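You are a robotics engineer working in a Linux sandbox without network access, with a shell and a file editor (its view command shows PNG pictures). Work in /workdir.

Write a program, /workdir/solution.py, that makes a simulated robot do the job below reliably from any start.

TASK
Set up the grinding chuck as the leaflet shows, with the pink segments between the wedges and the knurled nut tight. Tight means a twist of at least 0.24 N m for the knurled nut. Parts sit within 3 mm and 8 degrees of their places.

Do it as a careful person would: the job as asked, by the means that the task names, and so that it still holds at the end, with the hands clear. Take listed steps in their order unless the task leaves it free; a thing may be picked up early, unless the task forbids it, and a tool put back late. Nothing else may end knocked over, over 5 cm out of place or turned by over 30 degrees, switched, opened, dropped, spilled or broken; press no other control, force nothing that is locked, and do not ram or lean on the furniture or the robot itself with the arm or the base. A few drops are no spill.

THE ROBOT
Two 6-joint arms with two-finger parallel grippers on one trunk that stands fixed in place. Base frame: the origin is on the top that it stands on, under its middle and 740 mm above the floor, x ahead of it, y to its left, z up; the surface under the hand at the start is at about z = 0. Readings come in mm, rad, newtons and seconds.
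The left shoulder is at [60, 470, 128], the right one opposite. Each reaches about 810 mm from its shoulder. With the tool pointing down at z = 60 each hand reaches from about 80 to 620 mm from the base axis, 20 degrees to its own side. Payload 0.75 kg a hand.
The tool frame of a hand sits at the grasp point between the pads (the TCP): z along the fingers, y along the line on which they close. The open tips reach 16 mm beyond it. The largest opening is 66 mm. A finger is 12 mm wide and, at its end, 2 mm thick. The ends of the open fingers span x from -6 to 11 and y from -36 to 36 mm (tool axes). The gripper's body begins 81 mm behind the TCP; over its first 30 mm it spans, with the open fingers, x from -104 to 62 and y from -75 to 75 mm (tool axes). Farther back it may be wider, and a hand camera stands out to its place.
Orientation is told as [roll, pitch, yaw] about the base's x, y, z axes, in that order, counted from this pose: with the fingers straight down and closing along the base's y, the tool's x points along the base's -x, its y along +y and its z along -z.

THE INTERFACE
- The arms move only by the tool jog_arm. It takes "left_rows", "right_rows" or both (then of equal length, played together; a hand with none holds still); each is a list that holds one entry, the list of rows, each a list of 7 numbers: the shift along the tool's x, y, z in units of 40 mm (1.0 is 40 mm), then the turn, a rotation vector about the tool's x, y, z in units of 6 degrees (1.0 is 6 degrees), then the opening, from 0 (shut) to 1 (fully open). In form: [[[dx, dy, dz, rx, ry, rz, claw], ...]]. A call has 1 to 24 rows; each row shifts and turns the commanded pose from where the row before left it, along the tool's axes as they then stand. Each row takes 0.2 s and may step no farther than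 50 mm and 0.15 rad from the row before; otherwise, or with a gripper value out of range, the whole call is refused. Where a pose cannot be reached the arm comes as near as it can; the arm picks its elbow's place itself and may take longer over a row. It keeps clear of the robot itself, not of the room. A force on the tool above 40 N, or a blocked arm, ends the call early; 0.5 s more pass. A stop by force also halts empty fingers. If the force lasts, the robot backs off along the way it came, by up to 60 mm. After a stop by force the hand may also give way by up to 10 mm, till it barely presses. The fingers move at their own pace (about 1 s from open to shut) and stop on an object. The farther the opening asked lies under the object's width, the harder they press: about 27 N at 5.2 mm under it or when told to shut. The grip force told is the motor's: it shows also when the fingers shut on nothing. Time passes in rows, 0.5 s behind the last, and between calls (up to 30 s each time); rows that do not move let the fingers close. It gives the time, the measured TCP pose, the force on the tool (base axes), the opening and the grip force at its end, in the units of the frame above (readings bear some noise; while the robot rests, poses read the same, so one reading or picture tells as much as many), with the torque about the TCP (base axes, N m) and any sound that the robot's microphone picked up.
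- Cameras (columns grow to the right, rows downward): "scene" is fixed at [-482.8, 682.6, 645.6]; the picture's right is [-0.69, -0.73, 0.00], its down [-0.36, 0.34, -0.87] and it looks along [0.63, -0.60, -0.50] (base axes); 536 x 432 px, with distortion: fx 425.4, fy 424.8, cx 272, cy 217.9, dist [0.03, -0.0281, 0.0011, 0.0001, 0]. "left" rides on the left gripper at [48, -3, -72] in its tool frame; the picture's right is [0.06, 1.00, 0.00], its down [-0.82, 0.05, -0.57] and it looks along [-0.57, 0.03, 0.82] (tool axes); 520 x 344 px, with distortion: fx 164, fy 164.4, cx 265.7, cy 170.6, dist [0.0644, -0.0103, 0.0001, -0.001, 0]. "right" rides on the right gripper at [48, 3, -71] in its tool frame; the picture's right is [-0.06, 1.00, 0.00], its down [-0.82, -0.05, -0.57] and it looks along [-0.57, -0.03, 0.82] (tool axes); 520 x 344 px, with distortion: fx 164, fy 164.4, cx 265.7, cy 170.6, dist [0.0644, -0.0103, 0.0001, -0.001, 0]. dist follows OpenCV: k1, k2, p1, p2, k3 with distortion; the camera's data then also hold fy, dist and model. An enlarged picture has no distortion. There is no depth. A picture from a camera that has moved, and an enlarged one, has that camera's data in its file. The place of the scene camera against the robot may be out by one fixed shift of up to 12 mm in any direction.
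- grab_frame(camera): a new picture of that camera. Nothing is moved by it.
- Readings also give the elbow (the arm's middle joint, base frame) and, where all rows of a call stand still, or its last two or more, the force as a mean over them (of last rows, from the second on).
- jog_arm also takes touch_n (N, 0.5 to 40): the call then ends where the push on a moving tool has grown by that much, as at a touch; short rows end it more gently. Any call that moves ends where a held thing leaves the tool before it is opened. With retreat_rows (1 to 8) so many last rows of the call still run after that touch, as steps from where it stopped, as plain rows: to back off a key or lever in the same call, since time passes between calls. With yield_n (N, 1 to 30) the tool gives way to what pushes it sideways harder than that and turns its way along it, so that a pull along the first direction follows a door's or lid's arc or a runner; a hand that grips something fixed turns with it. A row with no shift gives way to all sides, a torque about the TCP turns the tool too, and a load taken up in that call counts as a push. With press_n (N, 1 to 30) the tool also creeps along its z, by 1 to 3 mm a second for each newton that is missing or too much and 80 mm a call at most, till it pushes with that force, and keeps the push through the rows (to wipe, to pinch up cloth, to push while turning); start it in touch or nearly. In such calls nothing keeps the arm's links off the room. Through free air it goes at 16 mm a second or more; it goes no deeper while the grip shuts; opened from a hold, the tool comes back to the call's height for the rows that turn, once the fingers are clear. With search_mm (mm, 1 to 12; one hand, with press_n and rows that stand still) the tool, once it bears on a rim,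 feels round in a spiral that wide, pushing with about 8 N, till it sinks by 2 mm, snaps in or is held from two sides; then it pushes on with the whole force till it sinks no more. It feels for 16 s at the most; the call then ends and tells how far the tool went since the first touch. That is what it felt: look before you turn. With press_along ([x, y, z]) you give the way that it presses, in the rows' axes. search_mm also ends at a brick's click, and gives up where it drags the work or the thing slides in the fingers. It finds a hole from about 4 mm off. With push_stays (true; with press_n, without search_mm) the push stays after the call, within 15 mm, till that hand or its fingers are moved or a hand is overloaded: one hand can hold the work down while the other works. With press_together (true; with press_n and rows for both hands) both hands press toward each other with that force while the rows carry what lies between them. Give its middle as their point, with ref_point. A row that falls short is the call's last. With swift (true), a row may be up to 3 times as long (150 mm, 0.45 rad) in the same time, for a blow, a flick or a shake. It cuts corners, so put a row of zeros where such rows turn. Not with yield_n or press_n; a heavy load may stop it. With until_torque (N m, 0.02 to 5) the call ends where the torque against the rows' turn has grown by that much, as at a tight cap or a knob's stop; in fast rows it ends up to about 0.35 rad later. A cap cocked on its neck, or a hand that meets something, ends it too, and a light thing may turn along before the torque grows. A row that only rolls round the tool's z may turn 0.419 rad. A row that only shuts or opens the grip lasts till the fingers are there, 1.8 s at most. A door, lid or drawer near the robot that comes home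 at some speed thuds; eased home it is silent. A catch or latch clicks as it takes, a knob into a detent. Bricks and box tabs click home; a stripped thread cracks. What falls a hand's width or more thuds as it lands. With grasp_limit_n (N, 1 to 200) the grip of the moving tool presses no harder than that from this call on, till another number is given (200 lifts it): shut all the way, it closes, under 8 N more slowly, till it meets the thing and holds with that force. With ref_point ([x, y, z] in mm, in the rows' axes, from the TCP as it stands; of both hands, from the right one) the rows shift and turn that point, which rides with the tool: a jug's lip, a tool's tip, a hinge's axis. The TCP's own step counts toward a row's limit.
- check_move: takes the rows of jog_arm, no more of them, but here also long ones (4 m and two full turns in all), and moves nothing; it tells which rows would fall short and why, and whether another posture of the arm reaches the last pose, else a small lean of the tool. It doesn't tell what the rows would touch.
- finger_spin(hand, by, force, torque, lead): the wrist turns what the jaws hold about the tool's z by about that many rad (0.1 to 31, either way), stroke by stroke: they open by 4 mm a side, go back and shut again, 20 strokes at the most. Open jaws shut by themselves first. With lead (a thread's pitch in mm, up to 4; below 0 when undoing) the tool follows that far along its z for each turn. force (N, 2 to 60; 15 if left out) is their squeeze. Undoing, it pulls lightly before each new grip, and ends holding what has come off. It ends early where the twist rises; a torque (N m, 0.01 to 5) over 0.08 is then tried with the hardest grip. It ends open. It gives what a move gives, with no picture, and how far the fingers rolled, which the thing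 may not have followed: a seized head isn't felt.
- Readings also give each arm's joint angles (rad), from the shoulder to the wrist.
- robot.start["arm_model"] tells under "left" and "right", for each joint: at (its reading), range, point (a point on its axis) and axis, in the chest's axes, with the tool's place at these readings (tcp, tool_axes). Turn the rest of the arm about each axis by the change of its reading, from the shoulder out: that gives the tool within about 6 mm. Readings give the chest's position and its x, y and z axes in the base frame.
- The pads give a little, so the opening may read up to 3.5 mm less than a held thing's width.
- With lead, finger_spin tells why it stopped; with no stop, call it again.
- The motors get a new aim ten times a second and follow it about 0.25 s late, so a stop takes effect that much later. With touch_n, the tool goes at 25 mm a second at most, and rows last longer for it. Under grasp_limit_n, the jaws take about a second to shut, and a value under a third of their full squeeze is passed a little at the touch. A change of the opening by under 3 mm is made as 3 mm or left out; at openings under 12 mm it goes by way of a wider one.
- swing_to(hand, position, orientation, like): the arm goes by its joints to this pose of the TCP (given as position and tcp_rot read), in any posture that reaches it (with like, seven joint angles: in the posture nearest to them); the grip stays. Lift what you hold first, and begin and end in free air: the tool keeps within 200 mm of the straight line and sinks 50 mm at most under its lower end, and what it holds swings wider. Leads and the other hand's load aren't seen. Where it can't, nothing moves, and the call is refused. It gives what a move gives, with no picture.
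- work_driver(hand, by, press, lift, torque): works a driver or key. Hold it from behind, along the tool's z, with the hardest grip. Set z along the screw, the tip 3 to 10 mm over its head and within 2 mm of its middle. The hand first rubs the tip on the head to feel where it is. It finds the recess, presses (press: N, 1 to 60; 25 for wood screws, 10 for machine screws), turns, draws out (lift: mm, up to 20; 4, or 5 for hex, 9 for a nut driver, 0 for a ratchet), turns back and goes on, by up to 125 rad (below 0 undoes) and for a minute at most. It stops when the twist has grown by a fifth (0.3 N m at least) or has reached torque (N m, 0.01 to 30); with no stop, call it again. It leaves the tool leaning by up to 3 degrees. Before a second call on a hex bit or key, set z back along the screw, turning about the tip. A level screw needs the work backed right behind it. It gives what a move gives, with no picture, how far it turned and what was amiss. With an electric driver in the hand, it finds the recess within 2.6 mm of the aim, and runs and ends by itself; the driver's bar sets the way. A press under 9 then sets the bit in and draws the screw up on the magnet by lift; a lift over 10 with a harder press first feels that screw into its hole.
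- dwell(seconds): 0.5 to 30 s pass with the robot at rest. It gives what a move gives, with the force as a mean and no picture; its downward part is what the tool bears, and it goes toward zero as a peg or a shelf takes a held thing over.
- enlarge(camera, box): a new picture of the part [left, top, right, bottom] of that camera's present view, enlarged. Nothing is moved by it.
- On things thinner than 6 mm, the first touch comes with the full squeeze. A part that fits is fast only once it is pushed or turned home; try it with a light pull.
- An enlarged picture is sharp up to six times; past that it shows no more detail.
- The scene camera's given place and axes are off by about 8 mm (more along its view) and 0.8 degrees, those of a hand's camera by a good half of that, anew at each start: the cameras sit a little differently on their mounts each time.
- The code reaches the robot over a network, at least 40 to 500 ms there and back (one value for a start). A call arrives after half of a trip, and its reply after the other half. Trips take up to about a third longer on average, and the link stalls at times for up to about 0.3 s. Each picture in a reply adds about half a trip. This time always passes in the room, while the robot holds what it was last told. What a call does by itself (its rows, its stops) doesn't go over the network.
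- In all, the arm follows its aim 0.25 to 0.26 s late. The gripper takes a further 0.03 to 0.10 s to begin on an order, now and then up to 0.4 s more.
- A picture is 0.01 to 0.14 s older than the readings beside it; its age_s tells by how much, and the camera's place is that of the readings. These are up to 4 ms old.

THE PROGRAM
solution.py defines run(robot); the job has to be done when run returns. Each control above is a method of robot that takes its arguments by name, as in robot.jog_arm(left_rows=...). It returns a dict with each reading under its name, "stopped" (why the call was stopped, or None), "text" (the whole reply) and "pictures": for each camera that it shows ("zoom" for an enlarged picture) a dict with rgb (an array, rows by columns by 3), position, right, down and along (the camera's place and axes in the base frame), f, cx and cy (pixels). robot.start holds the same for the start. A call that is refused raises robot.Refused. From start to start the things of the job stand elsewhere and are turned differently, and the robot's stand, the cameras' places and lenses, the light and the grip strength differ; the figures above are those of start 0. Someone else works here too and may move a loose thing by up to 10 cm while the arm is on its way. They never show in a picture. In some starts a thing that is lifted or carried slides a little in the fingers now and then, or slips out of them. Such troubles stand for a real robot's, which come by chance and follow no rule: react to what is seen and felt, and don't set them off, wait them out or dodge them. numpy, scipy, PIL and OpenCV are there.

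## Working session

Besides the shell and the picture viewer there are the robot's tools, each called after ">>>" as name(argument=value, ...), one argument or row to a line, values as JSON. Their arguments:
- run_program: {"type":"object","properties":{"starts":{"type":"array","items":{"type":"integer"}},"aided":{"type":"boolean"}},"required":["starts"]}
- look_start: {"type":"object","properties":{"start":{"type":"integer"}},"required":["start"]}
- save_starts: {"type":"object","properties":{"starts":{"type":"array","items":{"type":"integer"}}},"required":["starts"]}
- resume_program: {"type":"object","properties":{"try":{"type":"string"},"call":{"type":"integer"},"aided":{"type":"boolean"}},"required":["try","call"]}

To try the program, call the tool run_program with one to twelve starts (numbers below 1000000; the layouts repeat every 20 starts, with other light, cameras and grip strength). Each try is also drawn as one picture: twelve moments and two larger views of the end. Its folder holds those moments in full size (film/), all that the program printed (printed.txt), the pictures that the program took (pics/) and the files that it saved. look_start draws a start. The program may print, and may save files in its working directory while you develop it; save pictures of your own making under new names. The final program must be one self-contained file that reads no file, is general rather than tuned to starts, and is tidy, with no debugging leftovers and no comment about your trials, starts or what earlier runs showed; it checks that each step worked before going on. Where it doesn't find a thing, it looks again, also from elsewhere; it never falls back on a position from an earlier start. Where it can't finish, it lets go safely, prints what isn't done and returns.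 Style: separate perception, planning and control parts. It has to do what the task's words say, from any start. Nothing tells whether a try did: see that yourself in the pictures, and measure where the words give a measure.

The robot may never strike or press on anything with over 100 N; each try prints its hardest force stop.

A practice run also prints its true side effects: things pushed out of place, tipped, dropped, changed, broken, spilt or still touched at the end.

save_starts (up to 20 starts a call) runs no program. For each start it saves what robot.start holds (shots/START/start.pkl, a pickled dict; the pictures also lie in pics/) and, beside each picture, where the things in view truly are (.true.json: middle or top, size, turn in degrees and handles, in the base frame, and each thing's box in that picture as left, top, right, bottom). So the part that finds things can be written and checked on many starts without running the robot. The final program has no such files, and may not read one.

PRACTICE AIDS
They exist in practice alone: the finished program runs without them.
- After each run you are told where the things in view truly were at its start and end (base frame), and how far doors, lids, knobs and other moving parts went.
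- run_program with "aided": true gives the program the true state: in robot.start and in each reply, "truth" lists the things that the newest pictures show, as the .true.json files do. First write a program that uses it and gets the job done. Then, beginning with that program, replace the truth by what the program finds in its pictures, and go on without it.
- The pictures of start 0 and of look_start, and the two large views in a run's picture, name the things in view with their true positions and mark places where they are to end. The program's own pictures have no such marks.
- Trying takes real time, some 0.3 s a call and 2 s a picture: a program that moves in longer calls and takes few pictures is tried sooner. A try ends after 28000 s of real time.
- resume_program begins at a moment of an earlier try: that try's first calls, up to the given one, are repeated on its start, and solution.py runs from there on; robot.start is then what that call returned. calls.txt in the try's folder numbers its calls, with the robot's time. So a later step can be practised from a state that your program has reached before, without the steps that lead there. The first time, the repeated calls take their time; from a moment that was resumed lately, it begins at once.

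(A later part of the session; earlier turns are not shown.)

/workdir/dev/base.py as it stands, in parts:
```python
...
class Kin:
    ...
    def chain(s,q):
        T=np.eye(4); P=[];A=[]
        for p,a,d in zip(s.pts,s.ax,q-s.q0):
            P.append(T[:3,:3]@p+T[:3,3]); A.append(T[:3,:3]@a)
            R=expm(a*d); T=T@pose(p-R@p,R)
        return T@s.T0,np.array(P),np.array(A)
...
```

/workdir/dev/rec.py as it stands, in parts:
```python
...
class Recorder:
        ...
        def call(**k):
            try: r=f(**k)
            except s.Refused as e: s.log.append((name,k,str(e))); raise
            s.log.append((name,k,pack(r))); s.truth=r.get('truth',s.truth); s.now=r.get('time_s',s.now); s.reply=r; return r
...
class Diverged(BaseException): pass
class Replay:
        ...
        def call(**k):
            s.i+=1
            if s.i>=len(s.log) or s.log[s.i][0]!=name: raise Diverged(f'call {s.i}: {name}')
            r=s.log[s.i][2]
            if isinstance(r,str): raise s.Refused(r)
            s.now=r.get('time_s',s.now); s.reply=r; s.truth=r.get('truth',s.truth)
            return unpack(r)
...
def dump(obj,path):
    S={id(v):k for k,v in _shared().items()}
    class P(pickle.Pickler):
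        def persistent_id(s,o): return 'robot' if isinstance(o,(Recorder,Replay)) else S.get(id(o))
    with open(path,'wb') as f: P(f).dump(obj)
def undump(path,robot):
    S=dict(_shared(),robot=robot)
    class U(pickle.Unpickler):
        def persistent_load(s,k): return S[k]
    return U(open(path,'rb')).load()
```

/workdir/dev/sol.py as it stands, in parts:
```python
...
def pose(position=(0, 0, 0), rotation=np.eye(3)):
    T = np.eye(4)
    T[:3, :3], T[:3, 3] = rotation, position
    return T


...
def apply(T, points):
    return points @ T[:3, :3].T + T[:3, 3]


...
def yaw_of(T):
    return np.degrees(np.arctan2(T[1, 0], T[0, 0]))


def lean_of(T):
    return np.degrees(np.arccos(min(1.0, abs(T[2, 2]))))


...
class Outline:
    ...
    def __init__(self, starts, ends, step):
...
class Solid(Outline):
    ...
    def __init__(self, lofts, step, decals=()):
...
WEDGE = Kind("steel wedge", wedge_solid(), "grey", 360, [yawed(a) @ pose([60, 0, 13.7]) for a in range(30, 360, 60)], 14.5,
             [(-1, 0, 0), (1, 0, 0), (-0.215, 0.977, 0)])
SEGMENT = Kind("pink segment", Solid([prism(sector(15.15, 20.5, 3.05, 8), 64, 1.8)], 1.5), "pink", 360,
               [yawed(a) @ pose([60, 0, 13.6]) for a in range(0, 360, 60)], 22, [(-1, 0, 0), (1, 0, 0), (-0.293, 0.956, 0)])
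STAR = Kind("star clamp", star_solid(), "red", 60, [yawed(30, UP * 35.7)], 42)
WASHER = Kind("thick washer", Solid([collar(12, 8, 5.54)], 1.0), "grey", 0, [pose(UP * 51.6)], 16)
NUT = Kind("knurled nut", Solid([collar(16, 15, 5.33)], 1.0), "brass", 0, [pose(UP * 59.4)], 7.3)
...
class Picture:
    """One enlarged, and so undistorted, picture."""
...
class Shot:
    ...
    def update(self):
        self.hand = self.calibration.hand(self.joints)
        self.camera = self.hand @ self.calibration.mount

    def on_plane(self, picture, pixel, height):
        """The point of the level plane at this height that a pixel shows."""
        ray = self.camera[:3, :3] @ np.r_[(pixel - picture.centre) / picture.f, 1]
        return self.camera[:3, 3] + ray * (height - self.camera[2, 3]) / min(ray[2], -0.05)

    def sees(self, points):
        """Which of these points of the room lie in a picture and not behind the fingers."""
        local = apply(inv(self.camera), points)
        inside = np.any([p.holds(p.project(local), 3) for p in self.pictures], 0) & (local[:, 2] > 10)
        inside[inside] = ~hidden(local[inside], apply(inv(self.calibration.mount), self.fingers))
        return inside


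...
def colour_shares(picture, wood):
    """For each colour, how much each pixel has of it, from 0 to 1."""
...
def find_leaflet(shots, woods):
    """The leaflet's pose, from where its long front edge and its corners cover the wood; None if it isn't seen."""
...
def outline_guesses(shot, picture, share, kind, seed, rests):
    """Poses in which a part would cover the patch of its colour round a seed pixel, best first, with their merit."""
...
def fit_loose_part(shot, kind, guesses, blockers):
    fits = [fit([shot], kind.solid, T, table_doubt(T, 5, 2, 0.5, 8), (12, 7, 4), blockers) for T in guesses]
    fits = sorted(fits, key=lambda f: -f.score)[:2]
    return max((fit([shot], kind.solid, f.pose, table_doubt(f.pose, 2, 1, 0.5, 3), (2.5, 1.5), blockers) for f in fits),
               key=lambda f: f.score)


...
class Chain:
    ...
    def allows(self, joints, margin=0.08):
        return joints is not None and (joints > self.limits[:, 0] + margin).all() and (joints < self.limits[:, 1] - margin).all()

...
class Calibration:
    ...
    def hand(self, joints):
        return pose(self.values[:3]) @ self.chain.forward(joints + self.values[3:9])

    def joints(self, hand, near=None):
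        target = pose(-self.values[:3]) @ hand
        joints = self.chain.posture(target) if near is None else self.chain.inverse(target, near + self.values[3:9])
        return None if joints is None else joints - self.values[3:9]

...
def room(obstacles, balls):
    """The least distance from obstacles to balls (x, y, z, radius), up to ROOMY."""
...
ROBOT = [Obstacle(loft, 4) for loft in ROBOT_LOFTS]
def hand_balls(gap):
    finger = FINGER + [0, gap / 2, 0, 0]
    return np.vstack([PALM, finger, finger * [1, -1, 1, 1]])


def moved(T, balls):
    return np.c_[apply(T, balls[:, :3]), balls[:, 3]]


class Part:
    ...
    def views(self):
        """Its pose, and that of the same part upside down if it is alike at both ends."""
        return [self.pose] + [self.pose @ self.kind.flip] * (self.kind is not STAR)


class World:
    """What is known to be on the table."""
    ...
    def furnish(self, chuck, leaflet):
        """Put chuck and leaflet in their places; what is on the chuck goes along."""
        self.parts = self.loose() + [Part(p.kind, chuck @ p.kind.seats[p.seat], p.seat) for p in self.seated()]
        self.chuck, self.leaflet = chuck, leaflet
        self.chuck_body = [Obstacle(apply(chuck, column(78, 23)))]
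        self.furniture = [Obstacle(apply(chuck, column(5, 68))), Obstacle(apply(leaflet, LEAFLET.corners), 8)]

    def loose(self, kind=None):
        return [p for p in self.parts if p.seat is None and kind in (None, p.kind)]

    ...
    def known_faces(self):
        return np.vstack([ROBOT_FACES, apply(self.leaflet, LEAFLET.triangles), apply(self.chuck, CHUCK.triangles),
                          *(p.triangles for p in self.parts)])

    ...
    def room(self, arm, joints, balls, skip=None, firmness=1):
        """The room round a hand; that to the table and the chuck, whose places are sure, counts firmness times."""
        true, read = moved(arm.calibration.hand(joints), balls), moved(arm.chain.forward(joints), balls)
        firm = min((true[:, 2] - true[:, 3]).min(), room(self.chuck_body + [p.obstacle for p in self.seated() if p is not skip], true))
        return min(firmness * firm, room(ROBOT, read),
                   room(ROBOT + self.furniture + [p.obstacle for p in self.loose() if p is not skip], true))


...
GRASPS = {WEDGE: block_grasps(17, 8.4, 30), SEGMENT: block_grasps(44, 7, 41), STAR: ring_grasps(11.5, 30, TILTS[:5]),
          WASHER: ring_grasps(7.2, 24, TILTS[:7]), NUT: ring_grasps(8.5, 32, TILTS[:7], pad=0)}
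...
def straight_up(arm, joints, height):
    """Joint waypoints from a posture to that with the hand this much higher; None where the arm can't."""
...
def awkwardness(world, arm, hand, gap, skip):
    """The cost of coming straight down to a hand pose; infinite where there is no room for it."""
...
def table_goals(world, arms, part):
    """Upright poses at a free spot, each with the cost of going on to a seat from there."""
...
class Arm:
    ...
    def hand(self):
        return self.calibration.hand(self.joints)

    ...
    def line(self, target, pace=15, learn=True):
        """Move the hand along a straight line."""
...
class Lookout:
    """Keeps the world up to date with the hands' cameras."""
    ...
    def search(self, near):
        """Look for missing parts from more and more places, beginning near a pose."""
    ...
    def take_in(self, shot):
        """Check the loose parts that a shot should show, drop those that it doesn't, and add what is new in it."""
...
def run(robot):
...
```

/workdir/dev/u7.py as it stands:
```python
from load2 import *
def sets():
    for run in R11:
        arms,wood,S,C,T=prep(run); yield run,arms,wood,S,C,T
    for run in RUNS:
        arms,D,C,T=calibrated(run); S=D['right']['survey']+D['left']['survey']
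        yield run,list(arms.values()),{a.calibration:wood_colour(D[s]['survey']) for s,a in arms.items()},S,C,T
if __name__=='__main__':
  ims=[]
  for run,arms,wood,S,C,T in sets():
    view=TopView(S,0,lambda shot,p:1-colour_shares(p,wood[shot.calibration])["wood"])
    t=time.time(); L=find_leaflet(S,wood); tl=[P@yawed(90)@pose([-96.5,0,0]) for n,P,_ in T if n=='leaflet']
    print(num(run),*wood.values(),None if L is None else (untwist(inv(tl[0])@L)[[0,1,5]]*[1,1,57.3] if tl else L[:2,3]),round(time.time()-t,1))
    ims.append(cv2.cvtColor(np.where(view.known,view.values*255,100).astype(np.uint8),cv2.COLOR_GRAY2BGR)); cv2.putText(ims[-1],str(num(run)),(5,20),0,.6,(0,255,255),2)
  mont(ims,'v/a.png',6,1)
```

>>> run_program(
  starts=[61],
)

```text
start 61: the program ran to its end; ended at 144 s after 469 calls; force stops 0; side effects: none; picture: runs/019_start61/film.png
truly, at the start (base frame, mm): steel wedge middle [25.0, -90.0, 11.0], turned 26.0 degrees; grinding segment middle [160.0, 134.0, 32.0], turned 19.0 degrees; steel wedge middle [187.0, -215.0, 11.0], turned -12.0 degrees; grinding segment middle [45.0, 116.0, 32.0], turned 2.0 degrees; steel wedge middle [45.0, -332.0, 11.0], turned 36.0 degrees; grinding segment middle [33.0, 320.0, 32.0], turned -68.0 degrees; steel wedge middle [192.0, -164.0, 11.0], turned 142.0 degrees; grinding segment middle [105.0, 179.0, 32.0], turned -23.0 degrees; steel wedge middle [196.0, -271.0, 11.0], turned 13.0 degrees; grinding segment middle [43.0, 262.0, 32.0], turned 115.0 degrees; steel wedge middle [204.0, -338.0, 11.0], turned 19.0 degrees; grinding segment middle [110.0, 344.0, 32.0], turned -117.0 degrees; star clamp middle [247.0, 347.0, 8.0], turned -14.0 degrees; thick washer middle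 [256.0, -141.0, 4.0], turned 59.0 degrees; knurled nut middle [292.0, -280.0, 8.0], turned -110.0 degrees
truly, at the end (base frame, mm): steel wedge middle [25.0, -90.0, 11.0], turned 26.0 degrees; grinding segment middle [160.0, 134.0, 32.0], turned 19.0 degrees; steel wedge middle [187.0, -215.0, 11.0], turned -12.0 degrees; grinding segment middle [45.0, 116.0, 32.0], turned 2.0 degrees; steel wedge middle [45.0, -332.0, 11.0], turned 36.0 degrees; grinding segment middle [33.0, 320.0, 32.0], turned -68.0 degrees; steel wedge middle [192.0, -164.0, 11.0], turned 142.0 degrees; grinding segment middle [105.0, 179.0, 32.0], turned -23.0 degrees; steel wedge middle [196.0, -271.0, 11.0], turned 13.0 degrees; grinding segment middle [43.0, 262.0, 32.0], turned 115.0 degrees; steel wedge middle [204.0, -338.0, 11.0], turned 19.0 degrees; grinding segment middle [110.0, 344.0, 32.0], turned -117.0 degrees; star clamp middle [247.0, 347.0, 8.0], turned -14.0 degrees; thick washer middle [256.0, -141.0, 4.0], turned 59.0 degrees; knurled nut middle [292.0, -280.0, 8.0], turned -110.0 degrees; chuck body middle [165.0, 0.0, 34.0], turned -90.0 degrees
```

```bash
cd /workdir/dev; cat > v2.py <<'E'
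import pickle,re,sol
from sol import *
np.set_printoptions(precision=1,suppress=True,linewidth=200)
out=pickle.load(open('../runs/019_start61/map.pkl','rb'))
from collections import Counter
print(Counter(re.sub(r'[\d.\-]+','#',re.sub(r'row [\d, ]+ \(','(',o[-1]))[:110] for o in out))
rows=[]
for foot,ang,yaw,tilt,z,claw,ds,Ts,t in out:
    m=re.search(r'\(row (\d+): the arm would meet the robot.s body; short by ([\d.]+)',t)
    if not m or int(m[1])<3: continue
    i=int(m[1])-2; rows.append((foot,ang,yaw,tilt,z,claw,ds[i],float(m[2]),Ts[i],Ts[i-1]))
pickle.dump(rows,open('edge.pkl','wb')); print(len(rows))
for foot in(1,0):
  for r in sorted([r for r in rows if r[0]==foot and r[3]==0 and r[4]==17 and r[5]<.6],key=lambda r:(r[2]-np.degrees(r[1]))%360):
    b=moved(r[8],hand_balls(r[5]*66)); print(foot,round(np.degrees(r[1])),'rel',round((r[2]-np.degrees(r[1]))%360),'d',r[6],r[7],round(room(ROBOT,b),1),end=' | ')
  print()
E
timeout 100 python3 v2.py
```

```text
Counter({"right hand would fall short: (row #: the arm would meet the robot's body; short by # mm and # rad; no clear po": 429, 'every row is in reach': 37})
423
1 70 rel 3 d 125.0 6.0 -15.0 | 1 68 rel 10 d 130.0 3.0 -12.9 | 1 78 rel 12 d 135.0 4.0 -9.5 | 1 37 rel 13 d 135.0 7.0 -9.6 | 1 115 rel 19 d 140.0 5.0 -8.1 | 1 69 rel 24 d 140.0 8.0 -12.9 | 1 70 rel 25 d 140.0 8.0 -13.9 | 1 98 rel 51 d 170.0 5.0 0.9 | 1 68 rel 55 d 155.0 7.0 -16.1 | 1 37 rel 57 d 175.0 4.0 4.4 | 1 56 rel 58 d 165.0 7.0 -5.6 | 1 106 rel 71 d 175.0 4.0 4.7 | 1 115 rel 74 d 175.0 4.0 4.9 | 1 119 rel 76 d 175.0 4.0 5.9 | 1 44 rel 78 d 175.0 5.0 5.8 | 1 41 rel 89 d 170.0 7.0 4.1 | 1 115 rel 93 d 170.0 5.0 4.9 | 1 69 rel 93 d 165.0 3.0 -1.2 | 1 69 rel 99 d 160.0 6.0 -7.4 | 1 92 rel 108 d 175.0 4.0 4.9 | 1 84 rel 109 d 170.0 4.0 -1.0 | 1 90 rel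 118 d 170.0 5.0 -2.4 | 1 71 rel 125 d 165.0 8.0 -5.6 | 1 61 rel 143 d 165.0 8.0 1.5 | 1 87 rel 145 d 155.0 5.0 -7.8 | 1 97 rel 151 d 145.0 7.0 -12.2 | 1 101 rel 152 d 145.0 8.0 -11.5 | 1 53 rel 156 d 155.0 8.0 -5.9 | 1 112 rel 157 d 150.0 5.0 -11.9 | 1 31 rel 158 d 150.0 4.0 -13.4 | 1 99 rel 198 d 150.0 3.0 -16.6 | 1 67 rel 210 d 150.0 8.0 -8.4 | 1 91 rel 220 d 170.0 3.0 4.9 | 1 55 rel 224 d 165.0 3.0 -1.8 | 1 74 rel 233 d 165.0 4.0 -4.9 | 1 47 rel 237 d 175.0 6.0 3.9 | 1 38 rel 239 d 180.0 5.0 8.7 | 1 114 rel 247 d 175.0 7.0 3.8 | 1 69 rel 263 d 165.0 8.0 -1.3 | 1 111 rel 265 d 170.0 6.0 3.1 | 1 97 rel 266 d 170.0 3.0 3.4 | 1 47 rel 271 d 170.0 6.0 4.7 | 1 32 rel 280 d 175.0 6.0 6.7 | 1 109 rel 283 d 170.0 9.0 1.7 | 1 95 rel 301 d 165.0 8.0 -6.1 | 1 49 rel 305 d 175.0 4.0 5.3 | 1 97 rel 305 d 165.0 6.0 -5.4 | 1 50 rel 312 d 170.0 6.0 2.3 | 1 119 rel 313 d 165.0 7.0 -2.7 | 1 92 rel 322 d 145.0 6.0 -17.8 | 1 101 rel 323 d 150.0 6.0 -13.1 | 1 118 rel 323 d 160.0 4.0 -4.2 | 1 80 rel 330 d 150.0 5.0 -7.2 | 1 66 rel 331 d 155.0 5.0 -4.2 | 1 72 rel 334 d 150.0 5.0 -5.1 | 1 46 rel 341 d 145.0 5.0 -4.2 | 1 88 rel 344 d 130.0 8.0 -16.5 | 1 101 rel 346 d 130.0 4.0 -14.9 | 1 32 rel 350 d 130.0 8.0 -12.7 | 1 72 rel 359 d 125.0 8.0 -14.2 | 
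0 -5 rel 10 d 68.0 6.0 -18.0 | 0 -29 rel 23 d 68.0 9.0 -12.9 | 0 -66 rel 28 d 68.0 7.0 -11.9 | 0 -8 rel 28 d 68.0 8.0 -10.0 | 0 -34 rel 34 d 74.0 7.0 -9.0 | 0 -34 rel 37 d 74.0 8.0 -10.0 | 0 -73 rel 38 d 80.0 3.0 -6.4 | 0 -30 rel 54 d 92.0 4.0 -4.6 | 0 -44 rel 55 d 92.0 7.0 -4.7 | 0 -70 rel 67 d 98.0 5.0 -3.3 | 0 -37 rel 80 d 98.0 7.0 -2.7 | 0 -65 rel 95 d 98.0 6.0 -2.1 | 0 -98 rel 116 d 98.0 8.0 -12.7 | 0 -87 rel 125 d 98.0 5.0 -8.9 | 0 -23 rel 130 d 92.0 8.0 -6.4 | 0 -15 rel 135 d 92.0 5.0 -6.4 | 0 -43 rel 144 d 80.0 8.0 -10.0 | 0 -22 rel 151 d 74.0 7.0 -10.0 | 0 -18 rel 187 d 116.0 7.0 -6.9 | 0 -49 rel 188 d 122.0 5.0 -4.2 | 0 -88 rel 210 d 110.0 7.0 -22.1 | 0 -26 rel 232 d 98.0 3.0 -3.4 | 0 -8 rel 243 d 104.0 3.0 -0.6 | 0 -49 rel 267 d 98.0 5.0 -1.7 | 0 -100 rel 310 d 86.0 8.0 -10.5 | 0 -20 rel 318 d 80.0 7.0 -8.2 | 0 -55 rel 336 d 62.0 9.0 -12.6 | 0 -12 rel 340 d 62.0 9.0 -16.5 | 0 -62 rel 342 d 68.0 6.0 -13.6 | 0 -64 rel 356 d 74.0 3.0 -12.2 | 
```

```bash
cd /workdir/dev; cat > v3.py <<'E'
import pickle,re,sol
from sol import *
np.set_printoptions(precision=1,suppress=True,linewidth=200)
rows=pickle.load(open('edge.pkl','rb'))
def cyl(P,c,R,H):
    dr=np.linalg.norm(P[:,:2]-c,axis=1)-R; dz=P[:,2]-H
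    return np.hypot(np.maximum(dr,0),np.maximum(dz,0))+np.minimum(np.maximum(dr,dz),0)
res=[]
for foot,ang,yaw,tilt,z,claw,d,short,T1,T0 in rows:
    if not foot: continue
    T=T1.copy(); T[:3,3]=(T1[:3,3]+T0[:3,3])/2
    L=hand_balls(claw*66); b=moved(T,L); e=np.minimum(cyl(b[:,:3],[60,-470],108,90),cyl(b[:,:3],[60,-470],49,144))-b[:,3]; i=e.argmin()
    res.append((*L[i,:3],e[i],b[i,2],np.degrees(np.arctan2(b[i,1]+470,b[i,0]-60)),tilt,z,claw))
res=np.array(res)
import matplotlib; matplotlib.use('Agg'); import matplotlib.pyplot as plt
f,ax=plt.subplots(2,2,figsize=(12,9)); ax=ax.ravel()
for a,k,n in zip(ax,(2,4,5,0),('hand z','room z','angle','hand x')):
    s=a.scatter(res[:,k],res[:,3],c=res[:,2] if k!=2 else abs(res[:,1]),cmap='jet',s=14); a.set_xlabel(n); plt.colorbar(s); a.grid()
plt.tight_layout(); plt.savefig('../v/a.png',dpi=80)
E
timeout 100 python3 v3.py
```

```text
Traceback (most recent call last):
  File "/workdir/dev/v3.py", line 15, in <module>
    import matplotlib; matplotlib.use('Agg'); import matplotlib.pyplot as plt
    ^^^^^^^^^^^^^^^^^
ModuleNotFoundError: No module named 'matplotlib'
```

```bash
cd /workdir/dev; cat > pl.py <<'E'
import cv2,numpy as np
def scatter(x,y,c=None,label='',W=600,H=420):
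    im=np.full((H,W,3),255,np.uint8); x0,x1,y0,y1=x.min(),x.max(),y.min(),y.max()
    X=lambda v:int(45+(v-x0)/(x1-x0+1e-9)*(W-60)); Y=lambda v:int(H-25-(v-y0)/(y1-y0+1e-9)*(H-45))
    def ticks(a,b):
        s=10**np.floor(np.log10((b-a)/4)); s*=5 if (b-a)/s>20 else 2 if (b-a)/s>10 else 1
        return np.arange(np.ceil(a/s)*s,b,s)
    for t in ticks(x0,x1): cv2.line(im,(X(t),15),(X(t),H-20),(220,)*3); cv2.putText(im,f'{t:g}',(X(t)-12,H-6),0,.4,(0,0,0))
    for t in ticks(y0,y1): cv2.line(im,(40,Y(t)),(W,Y(t)),(220,)*3); cv2.putText(im,f'{t:g}',(2,Y(t)+4),0,.4,(0,0,0))
    c=np.zeros(len(x)) if c is None else c
    C=cv2.applyColorMap(((c-c.min())/(np.ptp(c)+1e-9)*255).astype(np.uint8)[:,None],cv2.COLORMAP_JET)[:,0]
    for a,b,k in zip(x,y,C): cv2.circle(im,(X(a),Y(b)),3,k.tolist(),-1)
    cv2.putText(im,f'{label} (blue {c.min():.0f} .. red {c.max():.0f})',(50,12),0,.45,(0,0,0)); return im
def save(ims,path='/workdir/v/a.png'):
    ims=ims+[ims[0]*0]*(len(ims)%2); cv2.imwrite(path,np.vstack([np.hstack(ims[i:i+2]) for i in range(0,len(ims),2)]))
E
sed -i '/^import matplotlib/,$d' v3.py; cat >> v3.py <<'E'
import pl
pl.save([pl.scatter(res[:,k],res[:,3],res[:,2] if k!=2 else abs(res[:,1]),n) for k,n in zip((2,4,5,0),('hand z','room z','angle','hand x'))])
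E
timeout 100 python3 v3.py
```

```text
(no output)
```

View /workdir/v/a.png

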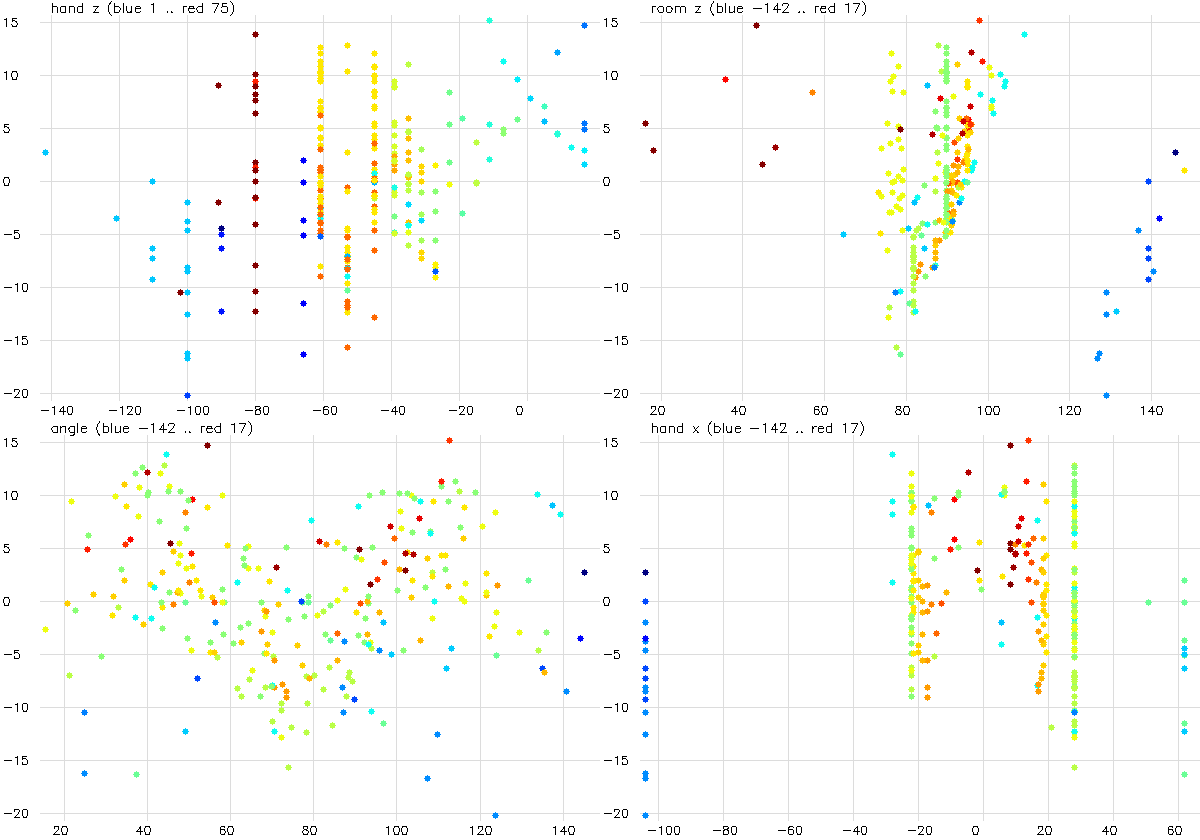

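```bash
cd /workdir/dev; cat > rp.py <<'E'
"""Replay a run with the current sol; returns the lookout at the end of the log or at a call."""
import rec, sol, sys
def replay(d,upto=None):
    r=rec.Replay(f'/workdir/runs/{d}/log.pkl'); box={}
    if upto: r.log=r.log[:upto+1]
    old=sol.Lookout.__init__
    def init(s,*a): old(s,*a); box['L']=s
    sol.Lookout.__init__=init
    try: sol.run(r)
    except (rec.Diverged,Exception) as e: print('ended',repr(e),r.i)
    sol.Lookout.__init__=old
    return box['L'],r
if __name__=='__main__':
    L,r=replay(sys.argv[1],int(sys.argv[2]) if len(sys.argv)>2 else None); rec.dump(L,f'/workdir/runs/{sys.argv[1]}/state_end.pkl')
E
(timeout 300 python3 rp.py 017_start61 369 | tail -1 &  timeout 300 python3 rp.py 017_start68 325 | tail -1; wait)
cat > v4.py <<'E'
import rec, sol, time
from sol import *
np.set_printoptions(precision=2,suppress=True,linewidth=200)
L=rec.undump('../runs/017_start61/state_end.pkl',None); w=L.world; a=L.arms[0]
print(a.hand[:3,3],a.joints,w.room(a,a.joints,hand_balls(a.gap)))
for z in (200,220,250,280):
    p=straight_up(a,a.joints,z-a.hand[2,3]); print(z,p and (p[-1],w.room(a,p[-1],hand_balls(a.gap))))
L=rec.undump('../runs/017_start68/state_end.pkl',None); w=L.world; a=L.arms[0]
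p=w.loose(WEDGE)[0]; print(p.pose,w.leaflet[:3,3])
t=time.time(); G=table_goals(w,L.arms,p); print([(round(g[0]),round(yaw_of(g[2])),g[2][:2,3]) for g in G],time.time()-t)
for g in GRASPS[WEDGE]:
  for T in p.views():
    H=T@g.hand
    if H[2,2]<-.4:
        q=a.calibration.joints(H); b=hand_balls(g.width+14)
        print(g.width,round(lean_of(g.hand)),round(lean_of(H)),H[:3,2],a.chain.allows(q,.2),q is not None and (round(w.room(a,q,b,p,1),1),round((moved(H,b)[:,2]-b[:,3]).min(),1)),awkwardness(w,a,H,g.width+14,p),min(awkwardness(w,a,x[2]@g.hand,g.width+10,p) for x in G))
E
timeout 100 python3 v4.py
```

```text
ended Diverged('call 326: jog_arm') 326
ended Trouble('there is no free way for the right arm') 369
[  33.36 -256.42  184.72] [ 1.91 -0.05  1.94 -0.25  1.97 -0.28] 10.0
200 (array([ 1.91, -0.06,  1.9 , -0.25,  2.02, -0.3 ]), 10.0)
220 (array([ 1.91, -0.08,  1.85, -0.26,  2.08, -0.32]), 10.0)
250 None
280 None
[[  -0.01   -0.25    0.97  197.06]
 [   0.     -0.97   -0.25 -155.33]
 [   1.     -0.      0.01   10.88]
 [   0.      0.      0.      1.  ]] [275.98 -64.94  -0.01]
[(0, 0, array([ 100., -200.])), (0, 45, array([ 100., -200.])), (2, 90, array([ 100., -200.])), (3, 135, array([ 100., -200.])), (16, 180, array([ 100., -200.])), (2, -135, array([ 100., -200.])), (1, -90, array([ 100., -200.])), (0, -45, array([ 100., -200.]))] 0.18710589408874512
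30 24 66 [-0.88  0.23 -0.41] True (np.float64(-78.0), np.float64(-6.7)) inf 0.007473882421775379
30 35 55 [-0.79  0.2  -0.58] True (np.float64(-62.3), np.float64(11.8)) inf 0.006307476462591785
30 35 55 [ 0.8  -0.2  -0.57] True (np.float64(-8.7), np.float64(10.2)) inf 0.006307476462591785
30 45 45 [-0.68  0.17 -0.71] True (np.float64(-44.1), np.float64(12.3)) inf 0.20080476496036767
30 45 45 [ 0.69 -0.18 -0.7 ] True (np.float64(-3.9), np.float64(12.2)) inf 0.20080476496036767
30 55 35 [-0.55  0.14 -0.82] True (np.float64(-14.9), np.float64(12.4)) inf inf
30 55 35 [ 0.56 -0.14 -0.81] True (np.float64(1.1), np.float64(12.3)) 2.344107812633367 inf
30 24 66 [-0.88  0.23 -0.41] True (np.float64(-77.8), np.float64(-37.1)) inf 0.12105511703507923
30 35 55 [-0.79  0.2  -0.58] True (np.float64(-69.3), np.float64(-8.2)) inf 1.2511951102593233
30 35 55 [ 0.8  -0.2  -0.57] True (np.float64(-14.1), np.float64(-10.7)) inf 1.2511951102593233
30 45 45 [-0.68  0.17 -0.71] True (np.float64(-74.1), np.float64(12.3)) inf 2.8445011472749178
30 45 45 [ 0.69 -0.18 -0.7 ] True (np.float64(-8.1), np.float64(12.2)) inf 2.8445011472749178
30 55 35 [-0.55  0.14 -0.82] True (np.float64(-71.4), np.float64(12.4)) inf 3.3711866844854845
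30 55 35 [ 0.56 -0.14 -0.81] True (np.float64(-3.0), np.float64(12.3)) inf 3.3711866844854845
27 24 66 [-0.88  0.23 -0.41] True (np.float64(-78.2), np.float64(-18.1)) inf 0.007701107775677105
27 35 55 [-0.79  0.2  -0.58] True (np.float64(-66.5), np.float64(0.4)) inf 0.006411821219609575
27 35 55 [ 0.8  -0.2  -0.57] True (np.float64(-14.9), np.float64(-1.2)) inf 0.006411821219609575
27 45 45 [-0.68  0.17 -0.71] True (np.float64(-46.9), np.float64(0.9)) inf 0.13963950456317717
27 45 45 [ 0.69 -0.18 -0.7 ] True (np.float64(-10.8), np.float64(0.8)) inf 0.13963950456317717
27 55 35 [-0.55  0.14 -0.82] True (np.float64(-20.1), np.float64(1.0)) inf inf
27 55 35 [ 0.56 -0.14 -0.81] True (np.float64(-5.9), np.float64(0.9)) inf inf
27 24 66 [-0.88  0.23 -0.41] True (np.float64(-75.8), np.float64(-48.5)) inf 0.10983072511671432
27 35 55 [-0.79  0.2  -0.58] True (np.float64(-70.8), np.float64(-19.6)) inf 1.272521541407113
27 35 55 [ 0.8  -0.2  -0.57] True (np.float64(-22.1), np.float64(-22.1)) inf 1.272521541407113
27 45 45 [-0.68  0.17 -0.71] True (np.float64(-70.4), np.float64(0.9)) inf 2.819492491038024
27 45 45 [ 0.69 -0.18 -0.7 ] True (np.float64(-14.8), np.float64(0.8)) inf 2.819492491038024
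27 55 35 [-0.55  0.14 -0.82] True (np.float64(-76.6), np.float64(1.0)) inf 3.3604616846487434
27 55 35 [ 0.56 -0.14 -0.81] True (np.float64(-10.3), np.float64(0.9)) inf 3.3604616846487434
```

```bash
cd /workdir/dev; cat > v5.py <<'E'
import rec, sol, rp, cv2
from sol import *
np.set_printoptions(precision=2,suppress=True,linewidth=200)
shots=[]; old=Lookout.take_in
def ti(s,shot): shots.append(shot); old(s,shot)
Lookout.take_in=ti
oi=sol.identify
def ident(shot,picture,share,kinds,seed,blockers):
    k,f=oi(shot,picture,share,kinds,seed,blockers)
    if kinds[0].colour=='pink' or not k: print(len(shots)-1,kinds[0].colour,seed,shot.on_plane(picture,seed,40),k and (k.name,round(f.score,2),f.pose[:3,3],round(shot.sees(apply(f.pose,k.solid.corners)).mean(),2)))
    return k,f
sol.identify=ident
L,r=rp.replay('017_start61',78)
print(L.wood.values())
ims=[np.hstack([p.rgb for p in shots[i].pictures]) for i in (0,5,6,7)]
im=np.vstack(ims); cv2.imwrite('../v/a.png',cv2.resize(im[...,::-1],None,fx=.8,fy=.8,interpolation=cv2.INTER_AREA)); print(im.shape)
E
timeout 200 python3 v5.py
```

```text
0 grey [302. 187.] [  61.94 -336.86   40.  ] None
0 grey [ 35. 308.] [ 201.02 -275.67   40.  ] None
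3 grey [513.  30.] [-18.81 -85.07  40.  ] None
4 grey [193. 271.] [ 22.95 307.    40.  ] None
4 grey [346. 224.] [112.1 337.6  40. ] None
4 grey [169. 269.] [  9.6  307.17  40.  ] None
4 pink [235. 240.] [ 50.29 325.28  40.  ] ('pink segment', np.float64(0.72), array([ 34.1 , 317.32,  -0.66]), np.float64(1.0))
4 pink [276. 329.] [ 64.86 275.79  40.  ] ('pink segment', np.float64(0.88), array([ 44.34, 259.56,   0.05]), np.float64(0.46))
4 pink [336. 188.] [108.14 354.42  40.  ] ('pink segment', np.float64(0.71), array([110.12, 342.45,   0.07]), np.float64(1.0))
4 red [495. 182.] [191.05 362.96  40.  ] None
4 red [507. 279.] [203.22 314.97  40.  ] None
5 grey [177. 173.] [ 29.39 260.06  40.  ] None
5 grey [205. 154.] [ 45.63 269.39  40.  ] None
5 grey [211. 171.] [ 46.92 262.17  40.  ] None
5 pink [240. 164.] [ 62.27 266.3   40.  ] ('pink segment', np.float64(0.67), array([ 43.1 , 260.46,   0.24]), np.float64(1.0))
5 pink [353. 308.] [114.78 197.04  40.  ] ('pink segment', np.float64(0.8), array([106.78, 178.84,  -0.02]), np.float64(0.63))
6 grey [316. 113.] [103.73 185.5   40.  ] None
6 grey [426. 229.] [158.34 138.2   40.  ] None
6 grey [210. 257.] [ 37.41 114.97  40.  ] None
6 grey [311. 160.] [ 99.16 165.85  40.  ] None
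6 grey [441. 266.] [167.43 119.57  40.  ] None
6 grey [122. 329.] [-25.65  68.95  40.  ] None
6 grey [225. 292.] [41.64 95.96 40.  ] None
6 grey [30. 54.] [-23.71 197.6   40.  ] None
6 pink [246. 238.] [ 59.41 126.43  40.  ] ('pink segment', np.float64(0.71), array([ 48.12, 115.24,  -0.34]), np.float64(1.0))
6 pink [351. 106.] [120.8  189.52  40.  ] None
6 pink [346. 139.] [117.49 176.08  40.  ] None
6 pink [335. 166.] [111.09 164.14  40.  ] None
6 grey [ 19. 232.] [159.   136.68  40.  ] None
6 grey [ 35. 267.] [168.71 118.94  40.  ] None
6 pink [ 26. 195.] [162.19 154.9   40.  ] None
7 grey [ 52. 120.] [-23.02  73.87  40.  ] None
7 pink [437.  43.] [162.26 116.67  40.  ] None
7 pink [459.  40.] [172.19 118.48  40.  ] None
7 pink [41. 45.] [167.84 116.67  40.  ] None
ended Diverged('call 79: enlarge') 79
dict_values([array([ 0.28, -0.02], dtype=float32), array([0.32, 0.  ], dtype=float32)])
(1388, 1040, 3)
```

View /workdir/v/a.png

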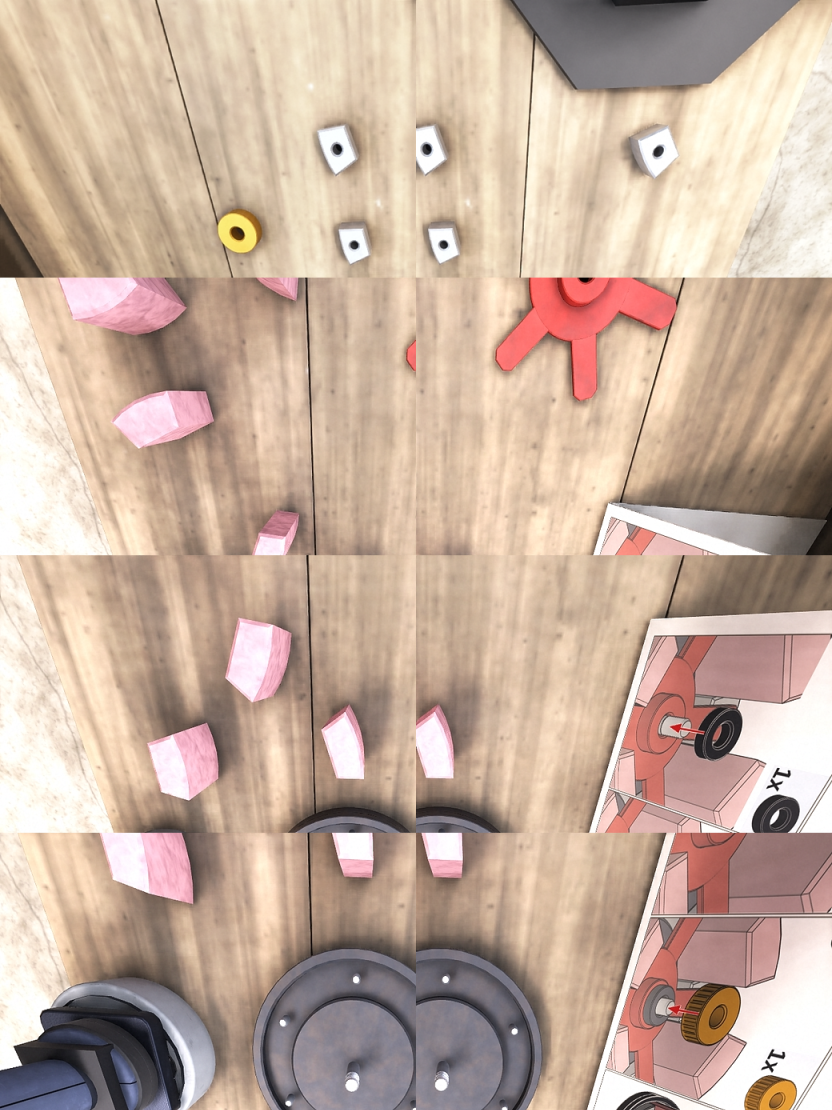

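```bash
cd /workdir/dev; cat u8.py load2.py; ls -la prep_011_start40.pkl; cat > v6.py <<'E'
import rec, sol, rp, sys, pickle
from sol import *
shots=[]; old=Lookout.take_in
def ti(s,shot):
    shots.append(shot)
    if len(shots)==8:
        rec.dump((s,shots),f'../runs/{sys.argv[1]}/survey.pkl'); raise rec.Diverged()
Lookout.take_in=ti
L,r=rp.replay(sys.argv[1])
E
cat >> rec.py <<'E'
def slim():
    import sol
    sol.Picture.__getstate__=lambda s:dict(rgb=cv2.imencode('.png',s.rgb)[1],f=s.f[0],fy=s.f[1],cx=s.centre[0]+.5,cy=s.centre[1]+.5)
    sol.Picture.__setstate__=lambda s,d:s.__init__(dict(d,rgb=cv2.imdecode(d['rgb'],1))) if 'cx' in d else s.__dict__.update(d)
slim()
E
for s in 60 61 64 68; do timeout 100 python3 v6.py 017_start$s; done; ls -la ../runs/017_start60
```

```text
from u7 import *
bad=[]; ALL=[]
for run,arms,wood,S,C,T in sets():
    if len(sys.argv)>1 and str(num(run)) not in sys.argv: continue
    t=time.time(); L=find_leaflet(S,wood); tl=[P@yawed(90)@pose([-96.5,0,0]) for n,P,_ in T if n=='leaflet']
    print(num(run),None if L is None else (untwist(inv(tl[0])@L)[[0,1,5]]*[1,1,57.3] if tl else L[:2,3]),end=' '); t=time.time()
    w=World(); w.furnish(C,L); K=Lookout(arms,w); K.wood=wood
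    for s in S: K.take_in(s)
    seen=set(); err=[]
    for p in w.parts:
        kind=p.kind; c=apply(p.pose,kind.middle); d,i=min((np.linalg.norm(c[:2]-P[:2,3]),i) for i,(n,P,_) in enumerate(T) if SH.get(n) is kind); y=(yaw_of(inv(T[i][1])@p.pose)+kind.repeat/2)%max(kind.repeat,1)-kind.repeat/2
        if d<7 and (T[i][2]['tilt'] and lean_of(p.pose)>80 or lean_of(p.pose)<5 and abs(y)<8): seen.add(i); err.append(d)
        else:
            print('\n   FALSE',kind.name,p.pose[:3,3],round(d),round(y),round(lean_of(p.pose)),end=' ')
            for s in S:
                if s.sees(c[None])[0]:
                    pic=max(s.pictures,key=lambda q:q.holds(q.project(apply(inv(s.camera)@p.pose,kind.solid.points)),0).sum()); bad.append(draw(show(pic),s,pic,kind.solid,p.pose))
    miss=[(n,P[:2,3].round()) for i,(n,P,_) in enumerate(T) if n in SH and i not in seen]
    print(len(seen),'max err',round(max(err),1),'missed',miss,round(time.time()-t,1),flush=True)
if bad: mont(bad[:12],'v/a.png',4,.75)
from load import *
def replay_prepare(run):
    f=f'/workdir/dev/prep_{run.split("/")[-1]}.pkl'
    r=rec.Replay(run+'/log.pkl'); arms=[Arm(r,s) for s in('right','left')]; w=World(); L=Lookout(arms,w); got={}
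    def stop(shots): got['shots']=shots; raise StopIteration
    L.seek_leaflet=stop; old=sol.adjust
    def adj(c,C): got['chuck']=old(c,C); return got['chuck']
    sol.adjust=adj
    try: L.prepare()
    except StopIteration: pass
    sol.adjust=old
    T=run_truth(run); ch=[t for t in T if t['name']=='chuck body'][0]; C=got['chuck']; W=pose([*(C[:2,3]-ch['centre'][:2]),0])
    for a in arms: a.robot=None
    out=(arms,L.wood,got['shots'],C,[(t['name'],W@yawed(t['yaw'],[*t['centre'][:2],0]),t) for t in T])
    pickle.dump(out,open(f,'wb')); return out
def prep(run):
    import os
    f=f'/workdir/dev/prep_{run.split("/")[-1]}.pkl'
    return pickle.load(open(f,'rb')) if os.path.exists(f) else replay_prepare(run)
R11=sorted(glob.glob('/workdir/runs/011*'))
if __name__=='__main__':
    ims=[]
    for run in R11:
        t=time.time(); arms,wood,S,C,T=prep(run); print(run,C[:2,3],yaw_of(C),[t['centre'] for n,_,t in T if n=='chuck body'],time.time()-t)
        if num(run)==44: ims=[show(p) for s in S for p in s.pictures]
    mont(ims,'v/a.png',4,.75)
-rw-r--r-- 1 agent agent 44454964 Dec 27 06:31 prep_011_start40.pkl
ended Diverged() 78
ended Diverged() 77
ended Diverged() 78
ended Diverged() 80
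total 16476
drwxr-xr-x  3 agent agent    4096 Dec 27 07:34 .
drwxr-xr-x 40 agent agent    4096 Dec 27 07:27 ..
-rw-r--r--  1 agent agent    1418 Jan  1  1970 calls.txt
drwxr-xr-x  2 agent agent    4096 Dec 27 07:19 film
-rw-r--r--  1 agent agent 1341967 Jan  1  1970 film.png
-rw-r--r--  1 agent agent 9204461 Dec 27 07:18 log.pkl
-rw-r--r--  1 agent agent    1394 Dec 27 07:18 printed.txt
-rw-r--r--  1 agent agent      86 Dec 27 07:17 solution.py
-rw-r--r--  1 agent agent 1326894 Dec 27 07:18 state_78.pkl
-rw-r--r--  1 agent agent 4961549 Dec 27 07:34 survey.pkl
-rw-r--r--  1 agent agent    1883 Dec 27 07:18 trace.txt
```

```bash
cd /workdir/dev; cat > det.py <<'E'
"""Detector test on recorded surveys."""
import rec, sol, glob, sys, time, pickle, lay, re, pl
from sol import *
np.set_printoptions(precision=1,suppress=True,linewidth=200)
SH={'steel wedge':WEDGE,'grinding segment':SEGMENT,'star clamp':STAR,'thick washer':WASHER,'knurled nut':NUT}
def sets():
    for f in sorted(glob.glob('/workdir/dev/prep_*.pkl'))+sorted(glob.glob('/workdir/runs/*/survey.pkl')):
        n=int(re.search(r'start(\d+)',f)[1])
        if len(sys.argv)>1 and str(n) not in sys.argv and sys.argv[1] not in('even','odd'): continue
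        if len(sys.argv)>1 and sys.argv[1]==('odd','even')[n%2]: continue
        if 'prep_' in f:
            arms,wood,S,C,T=pickle.load(open(f,'rb')); Lf=find_leaflet(S,wood)
        else:
            L,S=rec.undump(f,None); arms,wood,C,Lf=L.arms,L.wood,L.world.chuck,L.world.leaflet
        w=World(); w.furnish(C,Lf); K=Lookout(arms,w); K.wood=wood
        yield n,K,S
def truth(n):
    T=lay.truth(n)
    if n%20==4 and sum('segm' in t['name'] for t in T)<6: T.append(dict(name='grinding segment',centre=[77,243,32],yaw=0,tilt=0))
    return T
if __name__=='__main__':
  for n,K,S in sets():
    t=time.time(); w=K.world; T=truth(n); off=w.chuck[:2,3]-[165,-50 if n%20 in(8,10) else 0]
    for s in S: K.take_in(s)
    seen=set(); err=[0]; false=[]
    for p in w.parts:
        d,i=min((np.linalg.norm(p.middle[:2]-off-t['centre'][:2]),i) for i,t in enumerate(T) if SH.get(t['name']) is p.kind); k=p.kind
        y=(yaw_of(p.pose)-T[i]['yaw']+k.repeat/2)%max(k.repeat,1)-k.repeat/2
        if d<8 and (T[i].get('tilt') and lean_of(p.pose)>80 or lean_of(p.pose)<5 and (abs(y)<8 or k is STAR)): seen.add(i); err.append(d)
        else: false.append((k.name,p.middle.round(),round(d),round(y),round(lean_of(p.pose))))
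    print(n,len(seen),'err',round(max(err),1),'FALSE',false,'missed',[(t['name'],t['centre']) for i,t in enumerate(T) if t['name'] in SH and i not in seen],round(time.time()-t,1),flush=True)
E
timeout 250 python3 det.py
cat > v7.py <<'E'
from det import *
sys.argv=['',"61"]
n,K,S=next(sets()); s=S[0]; p=[p for p in s.pictures if p.centre[0]<200][0]
for p in s.pictures:
    sh=colour_shares(p,K.wood[s.calibration])['grey'].astype(np.float32)
    g=outline_guesses(s,p,sh,WEDGE,np.array([302.,187]),WEDGE.standing); print([round(m,2) for m,T in g[:5]])
    f=fit_loose_part(s,WEDGE,[T for m,T in g[:5]],K.world.known_faces()); print(f.score,f.support,f.pose[:3,3],yaw_of(f.pose))
    if f.score>.1: pl.save([p.rgb[...,::-1],np.dstack([sh*255]*3).astype(np.uint8)])
E
timeout 100 python3 v7.py
```

```text
40 15 err 3.3 FALSE [] missed [] 5.5
42 15 err 2.9 FALSE [] missed [] 4.7
44 15 err 3.8 FALSE [] missed [] 5.2
48 15 err 3.8 FALSE [] missed [] 4.4
51 15 err 3.3 FALSE [] missed [] 4.6
57 15 err 3.0 FALSE [] missed [] 6.0
60 15 err 3.2 FALSE [] missed [] 5.4
61 12 err 5.0 FALSE [] missed [('grinding segment', [160.0, 134.0, 32.0]), ('steel wedge', [45.0, -332.0, 11.0]), ('grinding segment', [105.0, 179.0, 32.0])] 10.3
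64 15 err 4.2 FALSE [] missed [] 4.6
68 15 err 4.4 FALSE [] missed [] 4.2
[0.0, 0.0, 0.0, 0.0, 0.0]
0.07608767826085824 262.00674646831885 [ 265.8 -346.4   -0.6] -179.06967933632546
[0.42, 0.4, 0.39, 0.39, 0.39]
0.5943183850142183 296.708386012778 [  52.9 -333.9   -0.8] 36.26827871572351
```

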